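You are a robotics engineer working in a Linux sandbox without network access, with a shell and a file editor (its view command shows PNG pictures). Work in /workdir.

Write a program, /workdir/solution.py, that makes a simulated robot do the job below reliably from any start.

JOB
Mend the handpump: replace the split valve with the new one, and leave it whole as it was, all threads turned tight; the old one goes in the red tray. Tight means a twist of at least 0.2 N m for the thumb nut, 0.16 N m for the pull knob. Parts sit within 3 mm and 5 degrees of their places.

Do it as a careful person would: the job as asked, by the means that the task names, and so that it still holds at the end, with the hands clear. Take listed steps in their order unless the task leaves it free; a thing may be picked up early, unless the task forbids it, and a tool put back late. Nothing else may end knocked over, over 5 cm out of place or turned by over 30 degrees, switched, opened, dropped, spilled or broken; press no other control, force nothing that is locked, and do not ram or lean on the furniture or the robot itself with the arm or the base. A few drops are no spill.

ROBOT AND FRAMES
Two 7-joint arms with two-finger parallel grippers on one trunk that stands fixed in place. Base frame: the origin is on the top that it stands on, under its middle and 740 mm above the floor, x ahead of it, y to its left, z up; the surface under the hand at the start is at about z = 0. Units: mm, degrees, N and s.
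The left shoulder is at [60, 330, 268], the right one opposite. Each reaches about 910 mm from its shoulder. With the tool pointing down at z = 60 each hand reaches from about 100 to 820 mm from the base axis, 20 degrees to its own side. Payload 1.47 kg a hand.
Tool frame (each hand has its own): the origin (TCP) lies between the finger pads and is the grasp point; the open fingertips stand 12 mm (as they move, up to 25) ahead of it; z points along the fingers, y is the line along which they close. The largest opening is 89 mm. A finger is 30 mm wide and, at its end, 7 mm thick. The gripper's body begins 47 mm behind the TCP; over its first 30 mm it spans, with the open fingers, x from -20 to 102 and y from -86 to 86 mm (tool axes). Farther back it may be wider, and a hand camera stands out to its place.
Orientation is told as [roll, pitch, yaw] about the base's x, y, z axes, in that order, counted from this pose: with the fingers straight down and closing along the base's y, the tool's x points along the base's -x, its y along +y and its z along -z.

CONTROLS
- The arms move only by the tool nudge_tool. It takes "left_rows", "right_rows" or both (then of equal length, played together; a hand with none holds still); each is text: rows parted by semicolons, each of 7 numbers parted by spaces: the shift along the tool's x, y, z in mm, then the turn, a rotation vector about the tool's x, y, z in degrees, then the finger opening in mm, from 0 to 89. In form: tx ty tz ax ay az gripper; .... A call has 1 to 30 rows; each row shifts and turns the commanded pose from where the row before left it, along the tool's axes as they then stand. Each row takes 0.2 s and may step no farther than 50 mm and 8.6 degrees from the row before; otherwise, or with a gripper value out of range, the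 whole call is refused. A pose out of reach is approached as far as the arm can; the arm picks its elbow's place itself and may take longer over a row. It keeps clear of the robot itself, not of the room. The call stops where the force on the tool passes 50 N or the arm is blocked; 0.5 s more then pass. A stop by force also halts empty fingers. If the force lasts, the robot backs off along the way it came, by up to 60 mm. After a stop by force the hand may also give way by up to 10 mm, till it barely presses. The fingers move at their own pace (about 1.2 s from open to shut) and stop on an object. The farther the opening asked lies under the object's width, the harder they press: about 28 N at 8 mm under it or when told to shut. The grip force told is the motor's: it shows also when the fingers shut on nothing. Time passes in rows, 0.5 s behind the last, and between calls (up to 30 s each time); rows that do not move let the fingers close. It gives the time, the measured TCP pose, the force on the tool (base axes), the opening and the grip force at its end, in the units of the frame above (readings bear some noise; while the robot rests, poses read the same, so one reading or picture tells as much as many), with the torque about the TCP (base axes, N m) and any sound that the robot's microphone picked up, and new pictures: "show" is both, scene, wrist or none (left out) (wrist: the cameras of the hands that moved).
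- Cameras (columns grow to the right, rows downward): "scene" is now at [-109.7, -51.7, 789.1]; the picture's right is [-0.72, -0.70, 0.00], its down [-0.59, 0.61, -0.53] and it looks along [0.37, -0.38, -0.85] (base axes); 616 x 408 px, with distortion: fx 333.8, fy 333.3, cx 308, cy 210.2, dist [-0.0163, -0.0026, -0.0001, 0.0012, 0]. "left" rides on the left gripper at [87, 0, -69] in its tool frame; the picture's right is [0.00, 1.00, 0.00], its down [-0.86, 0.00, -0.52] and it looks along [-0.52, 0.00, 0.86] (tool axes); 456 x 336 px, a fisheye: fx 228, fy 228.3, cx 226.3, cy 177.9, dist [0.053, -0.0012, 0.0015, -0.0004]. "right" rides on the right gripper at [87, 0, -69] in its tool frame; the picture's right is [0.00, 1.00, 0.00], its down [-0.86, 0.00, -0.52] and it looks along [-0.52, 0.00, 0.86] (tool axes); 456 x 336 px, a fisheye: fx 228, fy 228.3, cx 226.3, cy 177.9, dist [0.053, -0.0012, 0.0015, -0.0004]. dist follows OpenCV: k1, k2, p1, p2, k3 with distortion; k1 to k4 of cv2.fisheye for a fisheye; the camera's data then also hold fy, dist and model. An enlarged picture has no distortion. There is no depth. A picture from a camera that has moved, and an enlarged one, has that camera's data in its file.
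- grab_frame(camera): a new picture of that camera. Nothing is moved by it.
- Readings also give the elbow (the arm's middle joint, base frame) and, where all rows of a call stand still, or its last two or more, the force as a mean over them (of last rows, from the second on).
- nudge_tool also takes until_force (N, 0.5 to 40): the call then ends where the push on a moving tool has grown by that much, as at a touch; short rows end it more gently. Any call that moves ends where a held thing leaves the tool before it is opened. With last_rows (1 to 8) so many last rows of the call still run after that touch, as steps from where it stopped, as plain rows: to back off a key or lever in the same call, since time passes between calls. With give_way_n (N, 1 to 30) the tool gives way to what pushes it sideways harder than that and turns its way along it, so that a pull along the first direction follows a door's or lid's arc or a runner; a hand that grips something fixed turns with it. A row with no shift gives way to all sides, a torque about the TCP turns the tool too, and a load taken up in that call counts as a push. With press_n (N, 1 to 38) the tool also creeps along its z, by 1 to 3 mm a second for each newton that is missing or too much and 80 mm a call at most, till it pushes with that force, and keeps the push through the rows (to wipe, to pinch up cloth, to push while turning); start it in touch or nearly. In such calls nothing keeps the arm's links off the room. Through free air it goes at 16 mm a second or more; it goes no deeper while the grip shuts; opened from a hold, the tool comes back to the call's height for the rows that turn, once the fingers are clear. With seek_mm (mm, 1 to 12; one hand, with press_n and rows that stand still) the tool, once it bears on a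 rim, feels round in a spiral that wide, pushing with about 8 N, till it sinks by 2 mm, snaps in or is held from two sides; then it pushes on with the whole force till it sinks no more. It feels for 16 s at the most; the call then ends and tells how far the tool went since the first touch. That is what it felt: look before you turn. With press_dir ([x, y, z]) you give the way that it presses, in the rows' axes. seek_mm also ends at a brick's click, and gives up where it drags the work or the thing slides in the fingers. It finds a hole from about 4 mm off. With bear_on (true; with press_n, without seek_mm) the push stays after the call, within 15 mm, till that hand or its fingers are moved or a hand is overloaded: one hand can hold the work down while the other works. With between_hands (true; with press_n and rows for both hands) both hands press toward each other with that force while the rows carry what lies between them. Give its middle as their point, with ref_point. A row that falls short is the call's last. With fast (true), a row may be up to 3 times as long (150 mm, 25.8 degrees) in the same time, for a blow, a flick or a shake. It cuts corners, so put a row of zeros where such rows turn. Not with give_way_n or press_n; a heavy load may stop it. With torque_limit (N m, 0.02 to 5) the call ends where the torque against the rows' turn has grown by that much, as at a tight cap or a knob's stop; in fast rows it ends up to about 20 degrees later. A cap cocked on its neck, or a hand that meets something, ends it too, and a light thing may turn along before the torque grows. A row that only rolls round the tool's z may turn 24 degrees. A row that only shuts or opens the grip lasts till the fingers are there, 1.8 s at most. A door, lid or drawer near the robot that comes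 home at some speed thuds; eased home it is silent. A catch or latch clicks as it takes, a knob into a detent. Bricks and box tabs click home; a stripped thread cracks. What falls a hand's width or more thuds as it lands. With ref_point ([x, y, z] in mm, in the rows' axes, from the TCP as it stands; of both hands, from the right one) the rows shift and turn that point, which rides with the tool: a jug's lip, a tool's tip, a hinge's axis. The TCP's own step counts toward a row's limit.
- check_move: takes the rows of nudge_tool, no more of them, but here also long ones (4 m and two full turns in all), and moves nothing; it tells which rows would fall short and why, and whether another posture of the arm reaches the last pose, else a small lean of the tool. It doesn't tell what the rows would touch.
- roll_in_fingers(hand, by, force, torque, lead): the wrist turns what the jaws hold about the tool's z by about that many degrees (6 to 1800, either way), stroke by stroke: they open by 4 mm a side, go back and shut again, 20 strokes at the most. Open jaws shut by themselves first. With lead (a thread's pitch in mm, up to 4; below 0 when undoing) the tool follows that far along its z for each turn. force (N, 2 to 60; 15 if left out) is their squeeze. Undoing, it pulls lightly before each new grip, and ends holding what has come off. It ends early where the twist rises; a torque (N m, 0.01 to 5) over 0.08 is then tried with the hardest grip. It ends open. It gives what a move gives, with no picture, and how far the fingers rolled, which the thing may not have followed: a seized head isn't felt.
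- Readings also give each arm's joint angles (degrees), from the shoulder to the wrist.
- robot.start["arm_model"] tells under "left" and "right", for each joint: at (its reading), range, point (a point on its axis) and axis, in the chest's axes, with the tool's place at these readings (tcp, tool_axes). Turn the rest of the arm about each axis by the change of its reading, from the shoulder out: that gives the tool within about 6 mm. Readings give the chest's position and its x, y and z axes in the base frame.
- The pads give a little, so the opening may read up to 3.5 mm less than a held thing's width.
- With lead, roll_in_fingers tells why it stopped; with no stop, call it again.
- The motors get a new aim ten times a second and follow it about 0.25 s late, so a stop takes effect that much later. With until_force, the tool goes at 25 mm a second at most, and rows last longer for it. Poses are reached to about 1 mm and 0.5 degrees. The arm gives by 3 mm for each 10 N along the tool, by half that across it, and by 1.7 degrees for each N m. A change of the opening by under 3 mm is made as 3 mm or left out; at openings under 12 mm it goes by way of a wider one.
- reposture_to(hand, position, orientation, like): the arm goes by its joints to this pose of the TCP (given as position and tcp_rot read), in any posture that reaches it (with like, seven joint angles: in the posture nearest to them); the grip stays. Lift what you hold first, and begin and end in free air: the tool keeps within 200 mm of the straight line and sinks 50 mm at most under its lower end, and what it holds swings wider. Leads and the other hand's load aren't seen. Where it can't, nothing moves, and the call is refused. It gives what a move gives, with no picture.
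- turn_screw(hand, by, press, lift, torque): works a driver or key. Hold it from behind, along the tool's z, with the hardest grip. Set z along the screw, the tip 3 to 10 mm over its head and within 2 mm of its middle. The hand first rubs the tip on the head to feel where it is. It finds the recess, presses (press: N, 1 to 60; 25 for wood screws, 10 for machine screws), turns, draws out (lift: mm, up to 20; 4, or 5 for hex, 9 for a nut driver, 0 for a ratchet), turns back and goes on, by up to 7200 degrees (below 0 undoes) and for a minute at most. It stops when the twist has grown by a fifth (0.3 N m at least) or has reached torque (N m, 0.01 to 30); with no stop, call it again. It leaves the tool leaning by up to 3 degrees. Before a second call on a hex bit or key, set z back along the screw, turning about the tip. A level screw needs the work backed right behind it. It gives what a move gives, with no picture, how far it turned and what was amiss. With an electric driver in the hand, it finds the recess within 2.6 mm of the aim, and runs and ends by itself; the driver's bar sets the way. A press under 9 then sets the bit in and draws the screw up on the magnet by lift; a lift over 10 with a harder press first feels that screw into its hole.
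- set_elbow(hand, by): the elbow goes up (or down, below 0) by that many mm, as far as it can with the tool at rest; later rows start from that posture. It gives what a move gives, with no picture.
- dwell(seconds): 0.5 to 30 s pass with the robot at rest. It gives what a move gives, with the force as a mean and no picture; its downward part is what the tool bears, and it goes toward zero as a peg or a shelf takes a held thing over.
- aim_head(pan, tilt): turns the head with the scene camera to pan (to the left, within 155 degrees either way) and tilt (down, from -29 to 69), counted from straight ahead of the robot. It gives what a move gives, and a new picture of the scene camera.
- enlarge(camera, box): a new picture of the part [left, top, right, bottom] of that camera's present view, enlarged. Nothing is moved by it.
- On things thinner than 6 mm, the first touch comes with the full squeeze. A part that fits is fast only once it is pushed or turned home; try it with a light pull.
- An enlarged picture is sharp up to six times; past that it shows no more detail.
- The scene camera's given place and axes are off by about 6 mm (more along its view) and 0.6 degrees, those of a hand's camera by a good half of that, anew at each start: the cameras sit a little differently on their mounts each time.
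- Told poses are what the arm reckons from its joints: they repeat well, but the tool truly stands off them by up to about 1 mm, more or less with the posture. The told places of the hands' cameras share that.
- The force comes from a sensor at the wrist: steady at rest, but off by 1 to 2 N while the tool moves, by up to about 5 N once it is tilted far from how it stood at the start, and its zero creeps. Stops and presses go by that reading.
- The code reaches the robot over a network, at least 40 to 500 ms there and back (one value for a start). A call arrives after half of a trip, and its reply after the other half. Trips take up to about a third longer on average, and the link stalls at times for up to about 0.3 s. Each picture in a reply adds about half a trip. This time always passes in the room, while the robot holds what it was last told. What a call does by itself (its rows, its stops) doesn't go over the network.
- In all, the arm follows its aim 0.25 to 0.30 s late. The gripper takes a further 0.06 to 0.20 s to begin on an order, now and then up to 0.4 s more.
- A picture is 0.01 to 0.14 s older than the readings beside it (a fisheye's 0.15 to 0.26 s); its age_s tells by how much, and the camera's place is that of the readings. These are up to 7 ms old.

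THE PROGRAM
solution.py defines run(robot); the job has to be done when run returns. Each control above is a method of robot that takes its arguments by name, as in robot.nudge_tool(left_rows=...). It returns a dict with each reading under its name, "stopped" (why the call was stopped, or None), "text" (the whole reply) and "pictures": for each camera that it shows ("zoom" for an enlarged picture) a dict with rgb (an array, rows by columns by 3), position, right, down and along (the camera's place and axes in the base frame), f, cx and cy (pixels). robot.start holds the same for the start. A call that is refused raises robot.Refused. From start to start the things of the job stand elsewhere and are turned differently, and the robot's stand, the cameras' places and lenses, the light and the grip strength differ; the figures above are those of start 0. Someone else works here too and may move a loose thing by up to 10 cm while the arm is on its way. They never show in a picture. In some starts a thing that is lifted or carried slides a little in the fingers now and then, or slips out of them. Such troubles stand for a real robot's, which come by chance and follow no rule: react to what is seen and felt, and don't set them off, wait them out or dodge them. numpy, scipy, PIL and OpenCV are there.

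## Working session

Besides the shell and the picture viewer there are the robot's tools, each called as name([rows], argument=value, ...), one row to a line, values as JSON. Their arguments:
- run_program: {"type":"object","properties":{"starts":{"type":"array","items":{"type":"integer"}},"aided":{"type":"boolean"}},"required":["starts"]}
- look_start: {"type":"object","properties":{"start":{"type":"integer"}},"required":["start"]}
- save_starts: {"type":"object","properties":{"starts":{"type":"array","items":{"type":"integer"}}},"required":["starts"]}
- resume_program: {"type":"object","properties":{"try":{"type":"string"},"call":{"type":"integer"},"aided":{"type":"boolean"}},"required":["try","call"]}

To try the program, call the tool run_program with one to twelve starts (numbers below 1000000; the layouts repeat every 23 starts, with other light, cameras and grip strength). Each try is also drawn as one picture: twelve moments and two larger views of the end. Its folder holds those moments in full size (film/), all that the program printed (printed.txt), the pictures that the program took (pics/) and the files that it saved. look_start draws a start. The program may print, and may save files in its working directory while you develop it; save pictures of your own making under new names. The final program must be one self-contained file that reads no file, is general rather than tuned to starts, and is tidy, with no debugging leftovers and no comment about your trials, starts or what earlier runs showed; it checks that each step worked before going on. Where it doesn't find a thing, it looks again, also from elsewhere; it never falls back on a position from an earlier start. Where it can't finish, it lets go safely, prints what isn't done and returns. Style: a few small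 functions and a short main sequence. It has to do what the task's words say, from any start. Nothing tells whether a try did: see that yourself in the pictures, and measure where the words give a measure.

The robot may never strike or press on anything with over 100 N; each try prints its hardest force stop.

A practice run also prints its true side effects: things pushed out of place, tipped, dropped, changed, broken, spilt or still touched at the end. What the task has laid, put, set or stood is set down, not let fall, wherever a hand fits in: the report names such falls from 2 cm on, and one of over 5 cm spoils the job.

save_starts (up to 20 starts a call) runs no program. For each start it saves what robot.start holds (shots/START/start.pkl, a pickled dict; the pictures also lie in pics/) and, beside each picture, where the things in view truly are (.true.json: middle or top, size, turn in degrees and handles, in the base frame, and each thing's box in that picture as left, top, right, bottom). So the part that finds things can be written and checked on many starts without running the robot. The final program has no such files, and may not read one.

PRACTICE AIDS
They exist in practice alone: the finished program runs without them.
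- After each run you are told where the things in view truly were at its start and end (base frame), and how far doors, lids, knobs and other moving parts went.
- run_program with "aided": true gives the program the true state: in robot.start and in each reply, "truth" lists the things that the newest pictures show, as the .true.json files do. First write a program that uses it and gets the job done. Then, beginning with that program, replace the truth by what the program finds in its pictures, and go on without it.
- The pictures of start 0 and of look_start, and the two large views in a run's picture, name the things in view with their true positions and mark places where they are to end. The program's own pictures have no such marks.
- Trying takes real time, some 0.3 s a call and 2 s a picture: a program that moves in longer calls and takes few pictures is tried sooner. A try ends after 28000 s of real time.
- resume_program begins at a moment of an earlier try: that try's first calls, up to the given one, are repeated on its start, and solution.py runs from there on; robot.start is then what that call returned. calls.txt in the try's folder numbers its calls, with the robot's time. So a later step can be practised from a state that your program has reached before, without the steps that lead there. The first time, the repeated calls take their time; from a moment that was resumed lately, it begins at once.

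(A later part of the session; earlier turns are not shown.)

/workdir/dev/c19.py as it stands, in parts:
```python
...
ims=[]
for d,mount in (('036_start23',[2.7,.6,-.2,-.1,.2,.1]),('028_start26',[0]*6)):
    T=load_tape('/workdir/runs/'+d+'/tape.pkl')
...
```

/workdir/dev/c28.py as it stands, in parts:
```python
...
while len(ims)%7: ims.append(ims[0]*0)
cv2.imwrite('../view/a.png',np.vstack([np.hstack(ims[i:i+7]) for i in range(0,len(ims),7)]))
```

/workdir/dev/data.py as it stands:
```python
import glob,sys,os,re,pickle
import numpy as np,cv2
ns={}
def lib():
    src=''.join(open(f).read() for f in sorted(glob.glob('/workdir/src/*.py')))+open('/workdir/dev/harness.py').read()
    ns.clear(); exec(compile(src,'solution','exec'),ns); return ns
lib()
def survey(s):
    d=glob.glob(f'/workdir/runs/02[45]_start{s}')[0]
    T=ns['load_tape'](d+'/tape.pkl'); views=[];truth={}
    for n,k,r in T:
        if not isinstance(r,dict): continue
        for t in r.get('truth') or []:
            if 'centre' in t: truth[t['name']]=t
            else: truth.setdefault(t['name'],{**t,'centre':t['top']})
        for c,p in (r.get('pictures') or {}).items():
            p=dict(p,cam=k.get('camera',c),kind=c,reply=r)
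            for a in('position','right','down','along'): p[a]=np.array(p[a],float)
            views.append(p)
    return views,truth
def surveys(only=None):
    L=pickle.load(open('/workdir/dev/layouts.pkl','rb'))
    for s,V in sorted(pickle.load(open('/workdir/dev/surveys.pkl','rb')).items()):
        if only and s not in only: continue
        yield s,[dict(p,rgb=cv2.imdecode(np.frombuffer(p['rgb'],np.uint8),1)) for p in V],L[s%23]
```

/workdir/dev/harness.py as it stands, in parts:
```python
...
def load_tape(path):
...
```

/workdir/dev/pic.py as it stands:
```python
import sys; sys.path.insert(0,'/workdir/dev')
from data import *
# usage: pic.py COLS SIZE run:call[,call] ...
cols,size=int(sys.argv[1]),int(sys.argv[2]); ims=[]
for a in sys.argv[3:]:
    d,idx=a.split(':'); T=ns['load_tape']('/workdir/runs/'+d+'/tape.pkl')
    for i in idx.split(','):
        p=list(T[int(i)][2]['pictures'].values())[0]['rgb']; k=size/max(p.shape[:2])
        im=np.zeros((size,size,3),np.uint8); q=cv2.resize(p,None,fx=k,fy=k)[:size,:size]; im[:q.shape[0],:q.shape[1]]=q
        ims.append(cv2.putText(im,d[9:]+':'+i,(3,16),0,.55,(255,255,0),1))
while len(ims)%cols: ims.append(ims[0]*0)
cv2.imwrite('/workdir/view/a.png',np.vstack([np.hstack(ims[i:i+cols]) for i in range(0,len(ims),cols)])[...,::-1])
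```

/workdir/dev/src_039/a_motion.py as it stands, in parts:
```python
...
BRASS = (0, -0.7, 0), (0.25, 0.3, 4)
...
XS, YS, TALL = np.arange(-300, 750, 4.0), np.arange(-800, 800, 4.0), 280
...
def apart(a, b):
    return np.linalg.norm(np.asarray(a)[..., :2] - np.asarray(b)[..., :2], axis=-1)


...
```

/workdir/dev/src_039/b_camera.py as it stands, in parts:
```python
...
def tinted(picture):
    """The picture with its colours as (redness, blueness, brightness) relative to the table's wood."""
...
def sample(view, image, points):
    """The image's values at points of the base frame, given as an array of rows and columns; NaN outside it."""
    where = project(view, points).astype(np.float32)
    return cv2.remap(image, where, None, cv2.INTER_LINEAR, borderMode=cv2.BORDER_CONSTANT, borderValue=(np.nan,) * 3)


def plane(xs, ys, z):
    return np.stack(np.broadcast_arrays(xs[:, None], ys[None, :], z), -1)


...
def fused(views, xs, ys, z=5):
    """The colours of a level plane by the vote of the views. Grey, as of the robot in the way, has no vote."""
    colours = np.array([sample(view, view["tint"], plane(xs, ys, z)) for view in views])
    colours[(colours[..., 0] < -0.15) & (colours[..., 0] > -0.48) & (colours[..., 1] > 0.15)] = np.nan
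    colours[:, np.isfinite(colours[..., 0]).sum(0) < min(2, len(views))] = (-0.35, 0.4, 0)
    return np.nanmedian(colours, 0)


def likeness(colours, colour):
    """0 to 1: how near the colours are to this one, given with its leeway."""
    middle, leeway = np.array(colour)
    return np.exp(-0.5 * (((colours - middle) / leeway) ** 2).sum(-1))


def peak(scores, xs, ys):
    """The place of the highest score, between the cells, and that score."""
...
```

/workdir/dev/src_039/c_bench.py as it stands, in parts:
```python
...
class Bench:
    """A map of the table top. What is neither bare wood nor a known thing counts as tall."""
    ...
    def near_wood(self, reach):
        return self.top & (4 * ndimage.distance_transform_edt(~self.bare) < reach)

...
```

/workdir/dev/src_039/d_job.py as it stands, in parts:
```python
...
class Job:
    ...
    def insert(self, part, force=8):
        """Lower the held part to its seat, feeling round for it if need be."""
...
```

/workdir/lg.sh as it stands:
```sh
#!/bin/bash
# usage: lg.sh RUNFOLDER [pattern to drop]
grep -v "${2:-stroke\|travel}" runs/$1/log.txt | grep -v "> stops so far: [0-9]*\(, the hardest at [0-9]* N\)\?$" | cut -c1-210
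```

View /workdir/view/a.png

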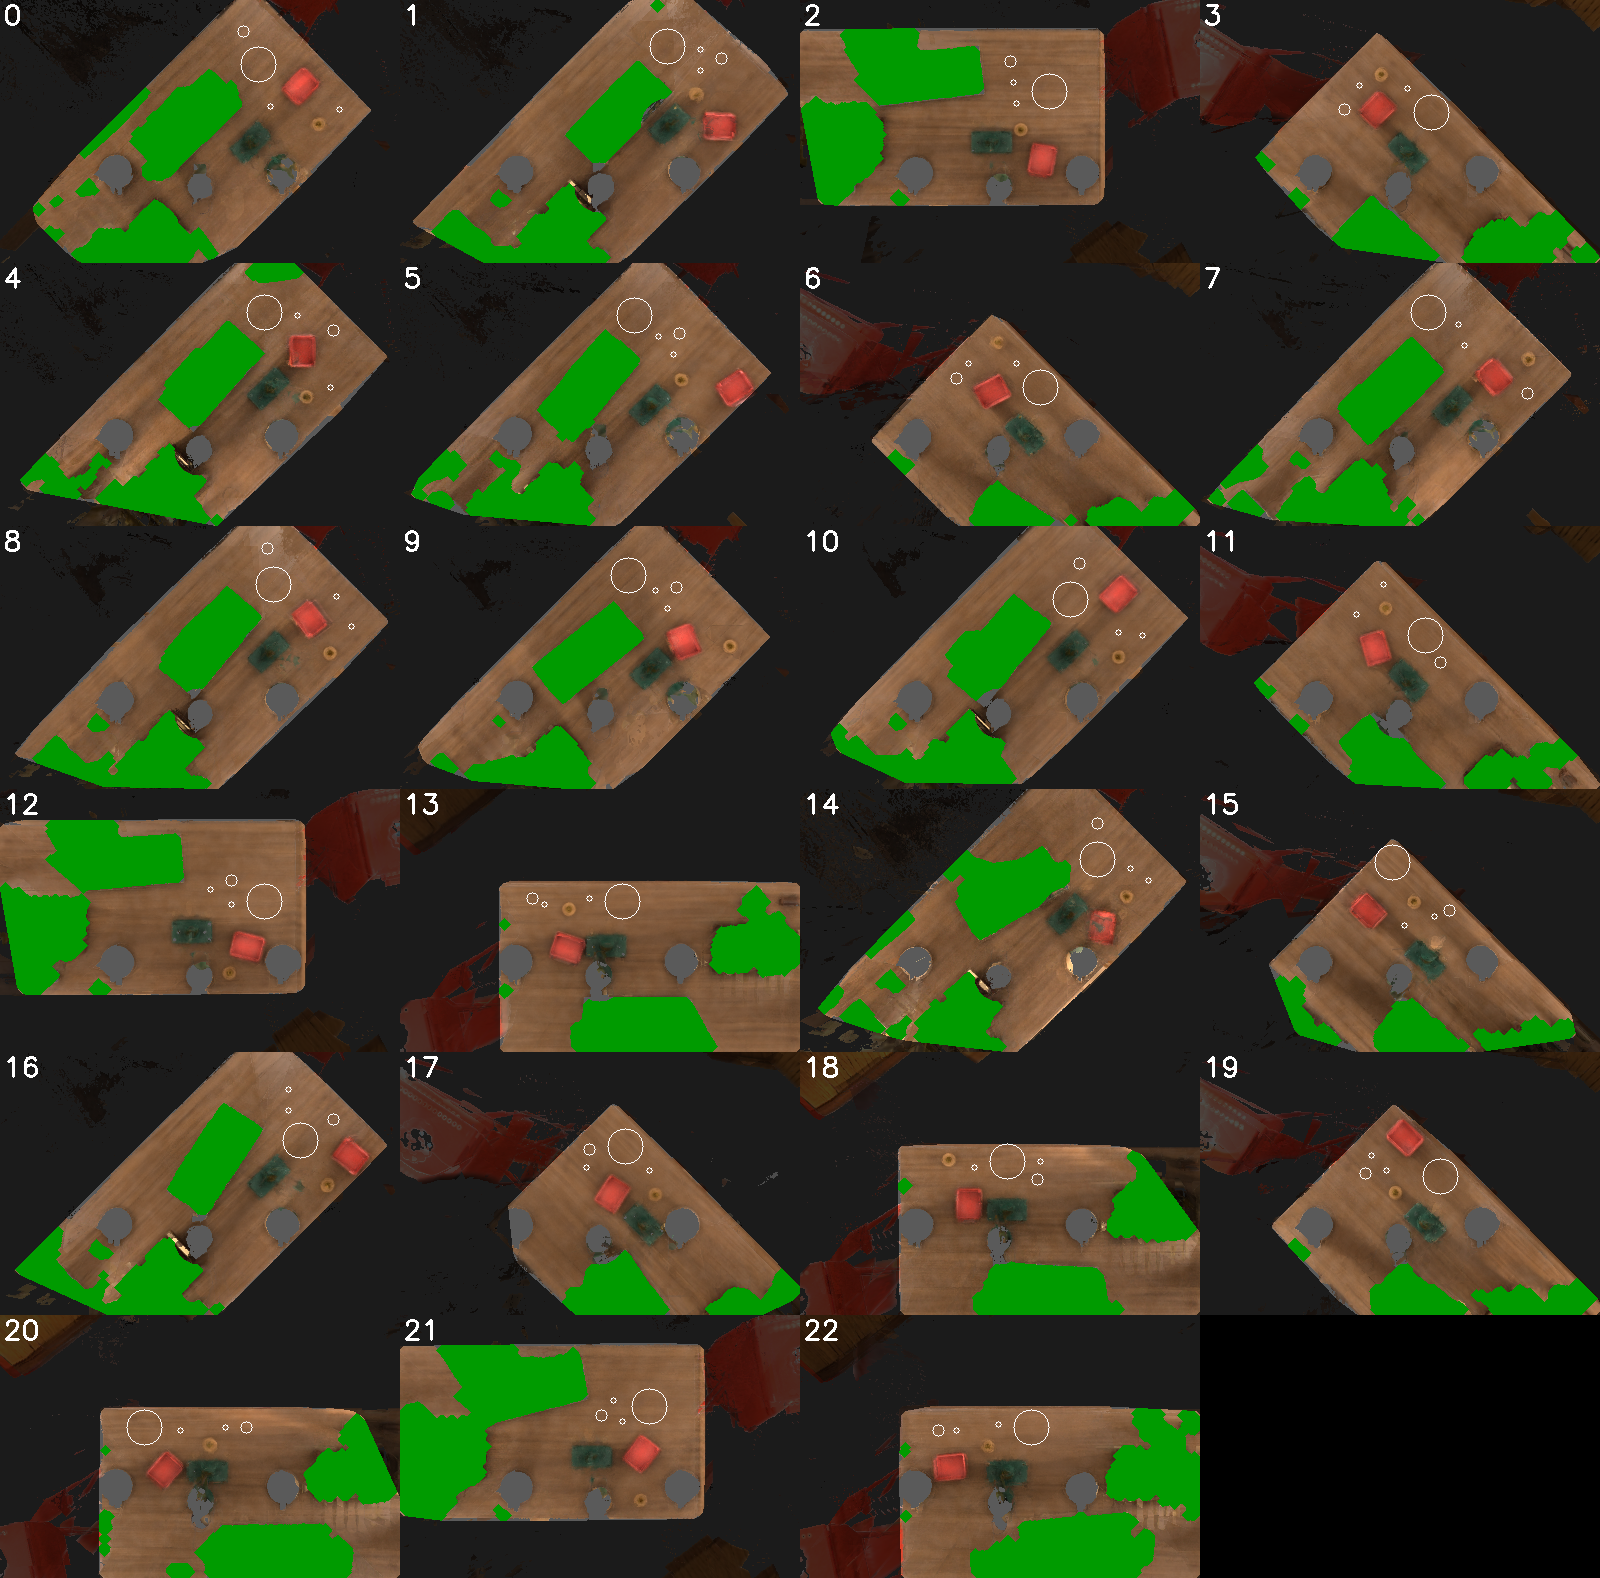

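View /workdir/runs/039_start88/film.png

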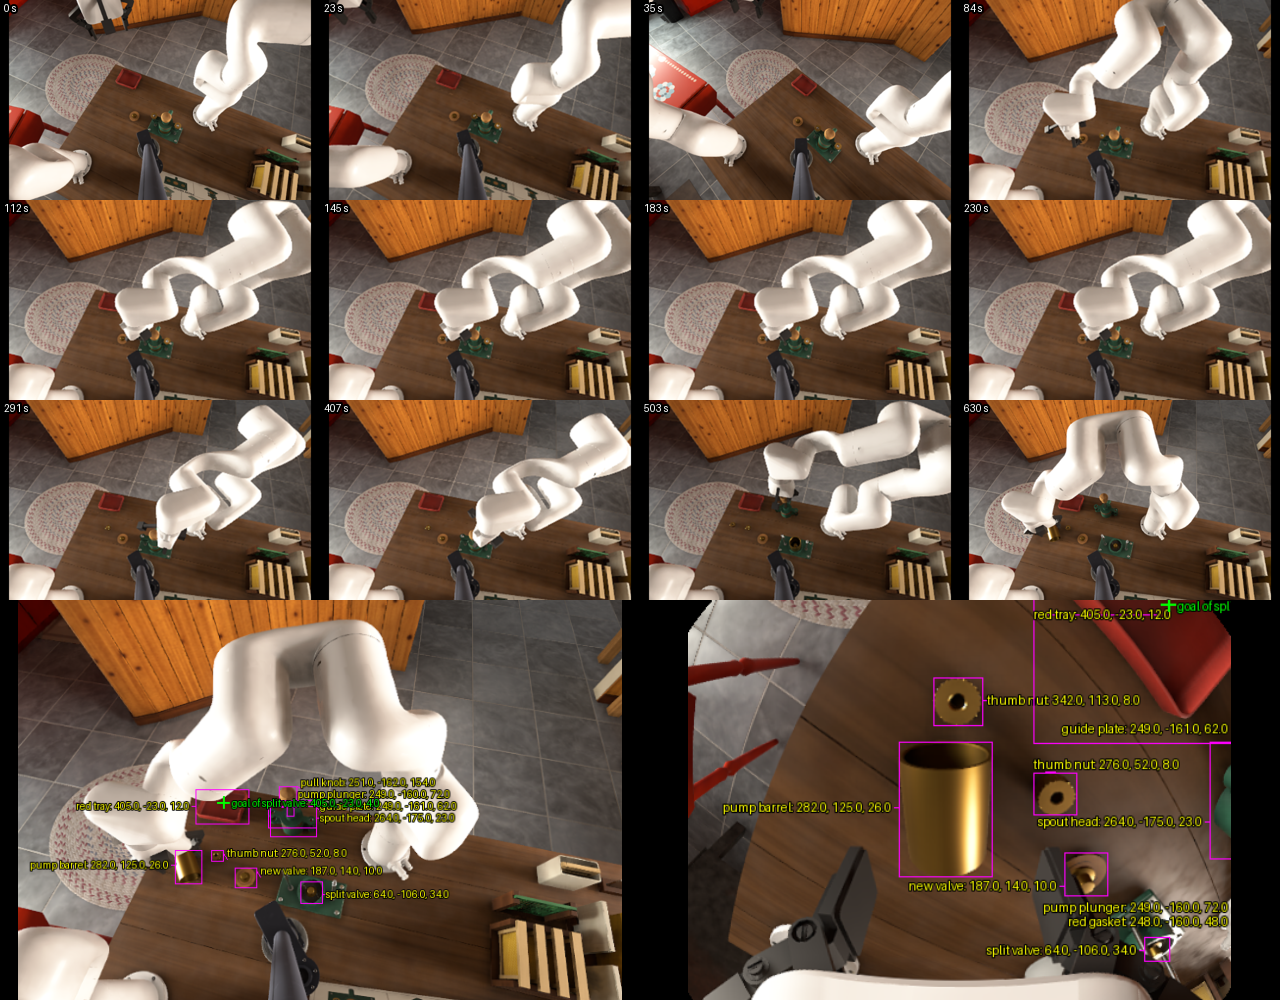

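```bash
cd /workdir && grep -c "blocked" runs/03[79]*/log.txt runs/028*/log.txt | grep -v ":0" ; grep -h "blocked" runs/028*/log.txt runs/037*/log.txt | cut -c1-200 | head -5; ./lg.sh 039_start71 'stroke\|hardest\|feel' | awk '$1>290 && $1<400' | cut -c1-150 | head -50; python3 dev/pic.py 3 420 039_start71:176,$(grep "locate first thumb" runs/039_start71/log.txt | sed -n 2p | sed 's/.*#\([0-9]*\) .*/\1/') 039_start91:234
```

```text
runs/039_start81/log.txt:20
 290.9 #165 took first thumb nut [180.1 -21.6 207.2 -49.9] w 24.8 shift 0.25 F [0.  0.1 0. ]
 292.8 #168    > stopped in row 6 (right hand): the held thing left the tool; the commanded pose is now the measured one
 292.8 #168 !! travel the arm was stopped: stopped in row 6 (right hand): the held thing left the tool; the commanded pose is now the measured one
 303.3 #174  travel [180.  -21.8 255.5 270.1] J [ 66. -28.   2. 139.   1.  69. -22.]
 303.3 #176    rings 2 12 [182.6 -31.9] [  2.6 -10.2] 0.37
 303.3 #176 not seen first thumb nut [191.1 -21.4   0. ]
 306.5 #179  travel [191.1 -21.4 340.  247. ] J [ 60. -28.   5. 125.   3.  83.  -2.]
 306.5 #181    rings 2 150 [210.8  98.5] [ 19.7 119.9] 0.61
 315.4 #185  travel [210.8  98.5 201.  250.6] J [ 59.  -1.  11. 123.   0.  59.  -0.]
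 315.4 #187    rings 2 12 [210.6 100.2] [-0.22  1.78] 0.47
 315.4 #187 not seen first thumb nut [210.8  98.5   0. ]
 321.0 #190  travel [191.1 -21.4 340.  347. ] J [ 71. -28.  -3. 125.  -1.  83. -99.]
 321.0 #192    rings 2 150 [147.8  98.1] [-43.3 119.5] 0.64
 331.6 #196  travel [147.8  98.1 201.  258.4] J [ 60.  -5.  18. 127.   2.  58.  -1.]
 331.6 #198    rings 2 12 [148.6  98.9] [0.86 0.81] 0.43
 331.6 #198 not seen first thumb nut [147.8  98.1   0. ]
 337.4 #201  travel [191.1 -21.4 340.  147. ] J [ 45. -29.  16. 125.   8.  84.  92.]
 337.4 #203    rings 2 150 [211.4 -39.3] [ 20.3 -17.9] 0.61
 348.7 #207  travel [211.4 -39.3 201.  262.5] J [ 67. -26.  -4. 147.  -2.  60. -19.]
 348.7 #209    rings 2 12 [210.4 -38.7] [-0.96  0.61] 0.42
 348.7 #209 not seen first thumb nut [211.4 -39.3   0. ]
 348.7 #209 !! take the first thumb nut is not seen
 356.7 #215  travel [180.  -21.8 255.5 270.1] J [ 71. -28.  -2. 139.  -1.  69. -21.]
 356.7 #217    rings 2 12 [181.1 -30.6] [ 1.1 -8.9] 0.57
 356.7 #217 locate first thumb nut [181.1 -30.6 154.5]
 362.1 #222  travel [181.1 -30.6 215.5 270.1] J [ 72. -28.  -3. 146.  -2.  62. -21.]
 370.8 #228 took first thumb nut [180.6 -30.3 200.9 -89.9] w 23.2 shift 0.01 F [-0.1  0.2 -0.2]
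 383.8 #232  travel [336. -68.  46. 210.] J [ 51.   4.  -7. 147.   1.  29.  13.]
 389.2 #234 let go first thumb nut [ 335.7  -68.2   26.4 -150. ] dz -4.6 w 23.2 F [-0.4 -0.2  0.5] phi -14
```

View /workdir/view/a.png

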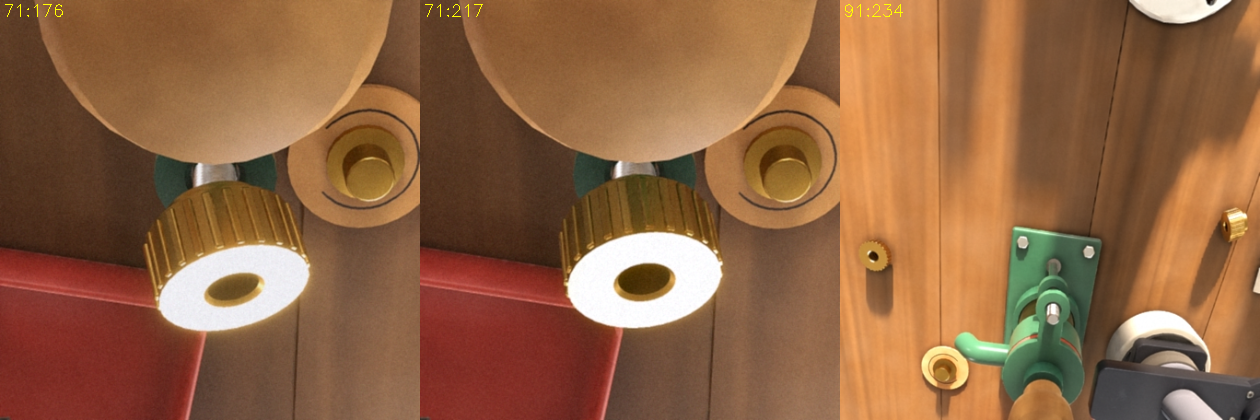

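```bash
cd /workdir && python3 - <<'E' 2>&1 | head
import sys; sys.path.insert(0,'dev')
from data import *
globals().update(ns)
T=load_tape('runs/039_start91/tape.pkl')
ims=[]
for i,(n,k,r) in enumerate(T[:330]):
    if n=='enlarge' and i>225:
        v=tinted(r['pictures']['zoom'])
        xs,ys=np.add.outer(np.array([-38,-140.]),np.arange(-30,30,.2))
        im=sample(v,v['rgb'].astype(np.float32),plane(xs,ys,13))
        if np.isfinite(im).mean()>.6:
            lk=np.nan_to_num(likeness(sample(v,v['tint'],plane(xs,ys,13)),BRASS))
            ims.append(np.vstack([np.nan_to_num(im),np.dstack([lk*255]*3)])); print(i,v['position'].round())
cv2.imwrite('view/a.png',np.hstack(ims[:4])[...,::-1])
E
```

```text
[ WARN:0@1.300] global loadsave.cpp:1063 imwrite_ Unsupported depth image for selected encoder is fallbacked to CV_8U.
234 [ 131. -167.  410.]
245 [201. -54. 409.]
256 [ 32. -80. 410.]
279 [ 130. -168.  410.]
294 [201. -55. 410.]
305 [ 32. -79. 409.]
324 [ 131. -167.  410.]
```

View /workdir/view/a.png

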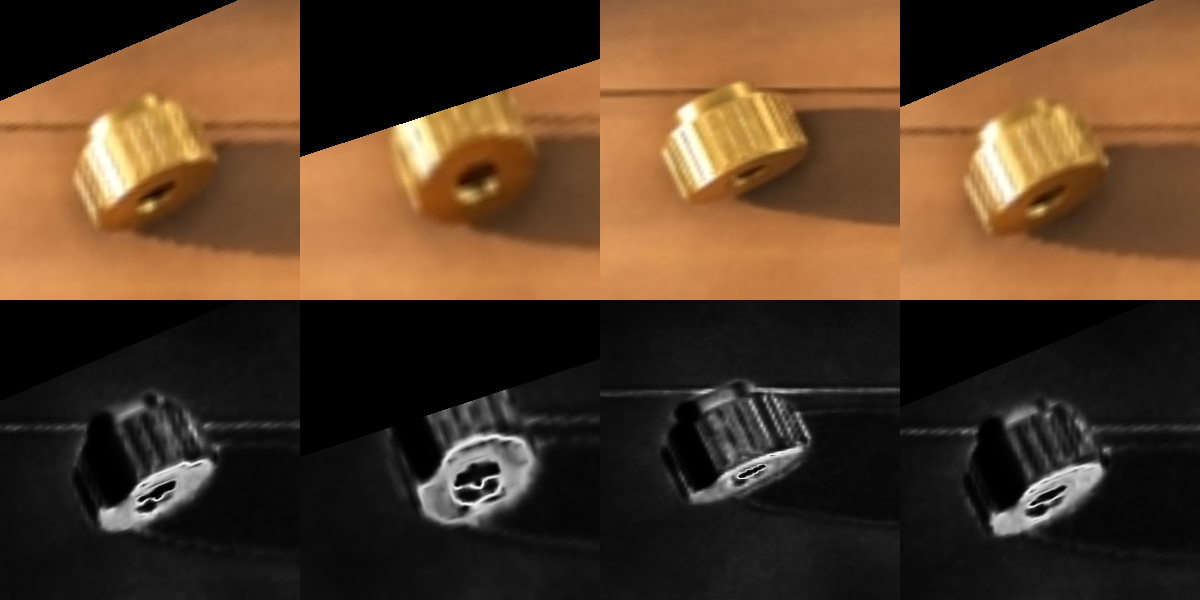

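```bash
cd /workdir && cat > dev/c30.py <<'E'
from data import *
globals().update(ns)
def brassy(c):
    red,blue=c[...,0],c[...,1]
    return np.clip((-red-blue-0.15)/0.2,0,1)*(blue<0.05)
ims=[]
for d,idx in (('039_start91',(234,256)),('039_start88',(292,328)),('028_start26',(290,)),('039_start71',(330,)),('039_start82',(236,)),('028_start43',(240,)),('028_start25',(236,)),('039_start81',(359,))):
    T=load_tape('../runs/'+d+'/tape.pkl')
    for i in idx:
        while not(isinstance(T[i][2],dict) and T[i][2].get('pictures')): i+=1
        if T[i+1][0]=='enlarge': i+=1
        v=tinted(list(T[i][2]['pictures'].values())[0]); b=brassy(v['tint'])
        a=np.hstack([cv2.resize(v['rgb'],(300,240)),cv2.resize(np.uint8(np.dstack([b*255]*3)),(300,240))]); ims.append(cv2.putText(a,d[9:]+':%d'%i,(3,16),0,.5,(255,255,0),1))
cv2.imwrite('../view/a.png',np.vstack([np.hstack(ims[i:i+2]) for i in range(0,10,2)])[...,::-1])
E
cd dev && python3 c30.py 2>&1 | head
```

```text
(no output)
```

View /workdir/view/a.png

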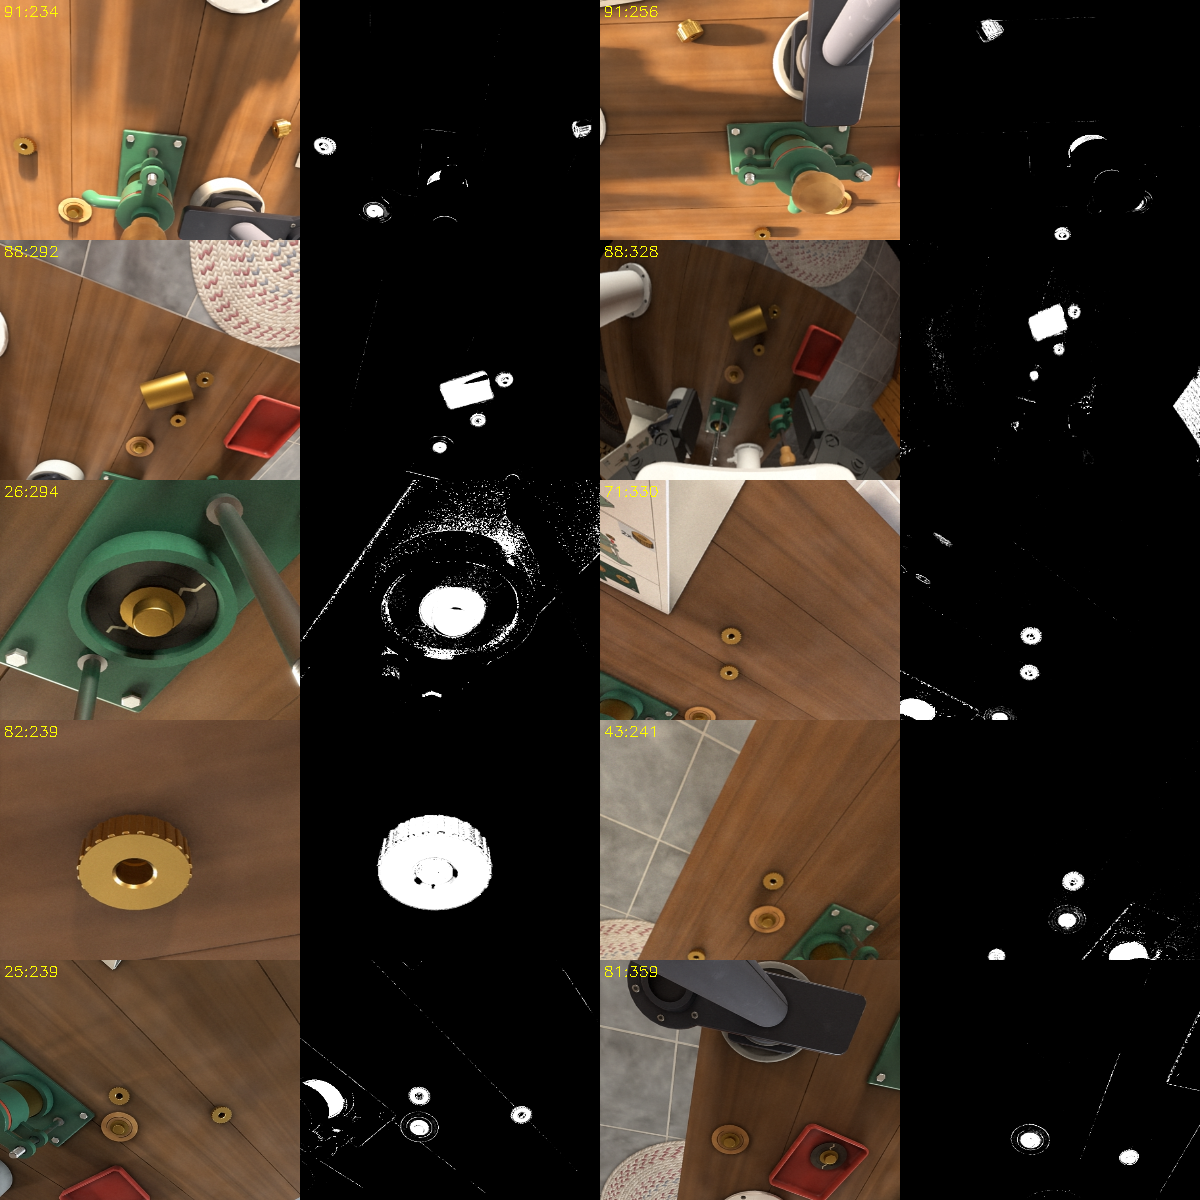

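```bash
cd /workdir/dev && cat > c31.py <<'E'
from data import *
globals().update(ns)
def brassy(c):
    red,blue=c[...,0],c[...,1]
    return np.clip((-red-blue-0.15)/0.2,0,1)*(blue<0.05)*(red>-0.42)
out=[]
for s,V,T in surveys():
    V=[tinted(v) for v in V]; b=Bench(V)
    valve=np.array(T['new valve']['centre']); pump=np.array(T['pump barrel']['centre'])
    row=[s]
    for im in (brassy(fused(V,XS,YS,10)), np.nanmean([np.where(np.isfinite(c[...,0]),brassy(c),np.nan) for c in (sample(v,v['tint'],plane(XS,YS,10)) for v in V)],0)):
        im=cv2.GaussianBlur(np.float32(np.nan_to_num(im)*b.near_wood(40)),(0,0),2)
        near=apart(b.cells,valve)<30; p,sc=peak(im*near,XS,YS)
        q,f=peak(im*(apart(b.cells,valve)>40)*(apart(b.cells,pump)>45),XS,YS)
        row+=['|',round(float(sc),2),int(apart(p,valve)),round(float(f),2),q.astype(int) if f>.2 else '']
    print(*row)
E
python3 c31.py 2>&1 | grep -v Warn | head -60
```

```text
0 | 0.62 3 0.79 [-223  345] | 0.36 4 0.33 [-225  345]
1 | 0.34 3 0.88 [-159  260] | 0.22 5 0.38 [-155  268]
2 | 0.74 2 0.82 [247 759] | 0.53 2 0.41 [252 501]
3 | 0.64 3 0.74 [-151 -429] | 0.5 3 0.38 [-199 -324]
4 | 0.69 3 0.8 [-158  271] | 0.29 2 0.43 [-153  274]
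5 | 0.73 4 0.78 [-232  348] | 0.54 5 0.24 [-227  350]
6 | 0.52 4 0.91 [-301 -443] | 0.4 5 0.44 [-301 -440]
7 | 0.59 5 0.95 [-226  339] | 0.44 5 0.47 [-221  345]
8 | 0.74 1 0.92 [-165  260] | 0.41 1 0.42 [-158  275]
9 | 0.69 3 0.87 [-232  338] | 0.29 3 0.27 [-231  343]
10 | 0.74 4 0.62 [-155  271] | 0.35 4 0.29 [-157  276]
11 | 0.69 1 0.86 [-228 -376] | 0.48 2 0.37 [-288 -420]
12 | 0.69 2 0.85 [104 689] | 0.44 2 0.25 [175 478]
13 | 0.67 3 0.81 [  66 -755] | 0.47 3 0.42 [  65 -767]
14 | 0.73 5 0.8 [-154  271] | 0.3 5 0.42 [-153  273]
15 | 0.64 3 0.69 [-297 -393] | 0.52 4 0.35 [-288 -391]
16 | 0.79 2 0.89 [-164  259] | 0.38 3 0.3 [-160  277]
17 | 0.55 3 0.65 [-301 -463] | 0.51 3 0.36 [-278 -479]
18 | 0.66 0 0.64 [26 -9] | 0.58 1 0.44 [  59 -778]
19 | 0.66 2 0.87 [-291 -417] | 0.41 2 0.42 [-284 -419]
20 | 0.06 8 0.72 [  70 -764] | 0.3 4 0.51 [  50 -494]
21 | 0.55 7 0.91 [110 690] | 0.4 7 0.28 [124 767]
22 | 0.31 3 0.85 [  42 -493] | 0.33 1 0.5 [  40 -493]
23 | 0.71 1 0.73 [-112  168] | 0.48 1 0.3 [-113  170]
24 | 0.54 5 0.87 [-169  274] | 0.37 7 0.31 [-164  277]
25 | 0.72 4 0.94 [223 498] | 0.6 3 0.48 [226 499]
26 | 0.66 1 0.66 [-167 -480] | 0.54 1 0.35 [-264 -304]
27 | 0.57 6 0.9 [-158  270] | 0.37 5 0.28 [-157  279]
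28 | 0.7 3 0.82 [-237  354] | 0.61 2 0.26 [-176  233]
29 | 0.66 4 0.78 [-236 -484] | 0.59 4 0.38 [-287 -399]
30 | 0.69 4 0.32 [  70 -281] | 0.68 4 0.24 [ 165 -158]
31 | 0.72 2 0.9 [-167  260] | 0.4 1 0.24 [-160  271]
32 | 0.72 5 0.54 [-116  137] | 0.37 4 0.24 [-114  135]
33 | 0.7 2 0.58 [-178  274] | 0.5 2 0.27 [-169  270]
34 | 0.63 3 0.99 [-259 -319] | 0.59 3 0.63 [-267 -327]
35 | 0.62 4 0.94 [219 502] | 0.53 4 0.57 [226 502]
36 | 0.75 3 0.94 [  73 -743] | 0.5 3 0.52 [  44 -496]
37 | 0.81 0 0.64 [-160  279] | 0.46 0 0.32 [-163  277]
38 | 0.64 3 0.96 [-301 -433] | 0.52 3 0.38 [-301 -430]
39 | 0.77 1 0.93 [-171  268] | 0.51 2 0.34 [-165  275]
41 | 0.63 1 0.94 [  22 -683] | 0.53 1 0.46 [  36 -507]
43 | 0.35 2 0.94 [  31 -683] | 0.37 1 0.47 [  22 -518]
44 | 0.71 2 0.96 [231 492] | 0.55 1 0.49 [235 493]
45 | 0.72 3 0.78 [  46 -492] | 0.61 2 0.49 [  39 -500]
48 | 0.62 4 0.95 [227 493] | 0.54 4 0.49 [242 490]
49 | 0.61 2 0.98 [-260 -311] | 0.53 3 0.61 [-247 -313]
52 | 0.65 1 0.78 [-301 -398] | 0.54 2 0.41 [-301 -398]
57 | 0.72 4 0.95 [-224 -363] | 0.63 4 0.46 [-223 -352]
58 | 0.75 2 0.73 [232 487] | 0.64 3 0.37 [231 483]
59 | 0.6 6 0.88 [  17 -695] | 0.5 5 0.53 [  43 -497]
61 | 0.76 1 0.71 [-271 -416] | 0.64 0 0.28 [-301 -391]
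64 | 0.68 2 0.89 [  19 -683] | 0.52 2 0.5 [  48 -492]
65 | 0.6 2 0.99 [-301 -437] | 0.52 3 0.33 [-301 -399]
66 | 0.59 1 0.87 [  24 -734] | 0.48 0 0.51 [  41 -493]
67 | 0.5 3 0.76 [240 487] | 0.43 4 0.37 [246 492]
68 | 0.37 2 0.93 [  46 -496] | 0.39 3 0.57 [  46 -495]
```

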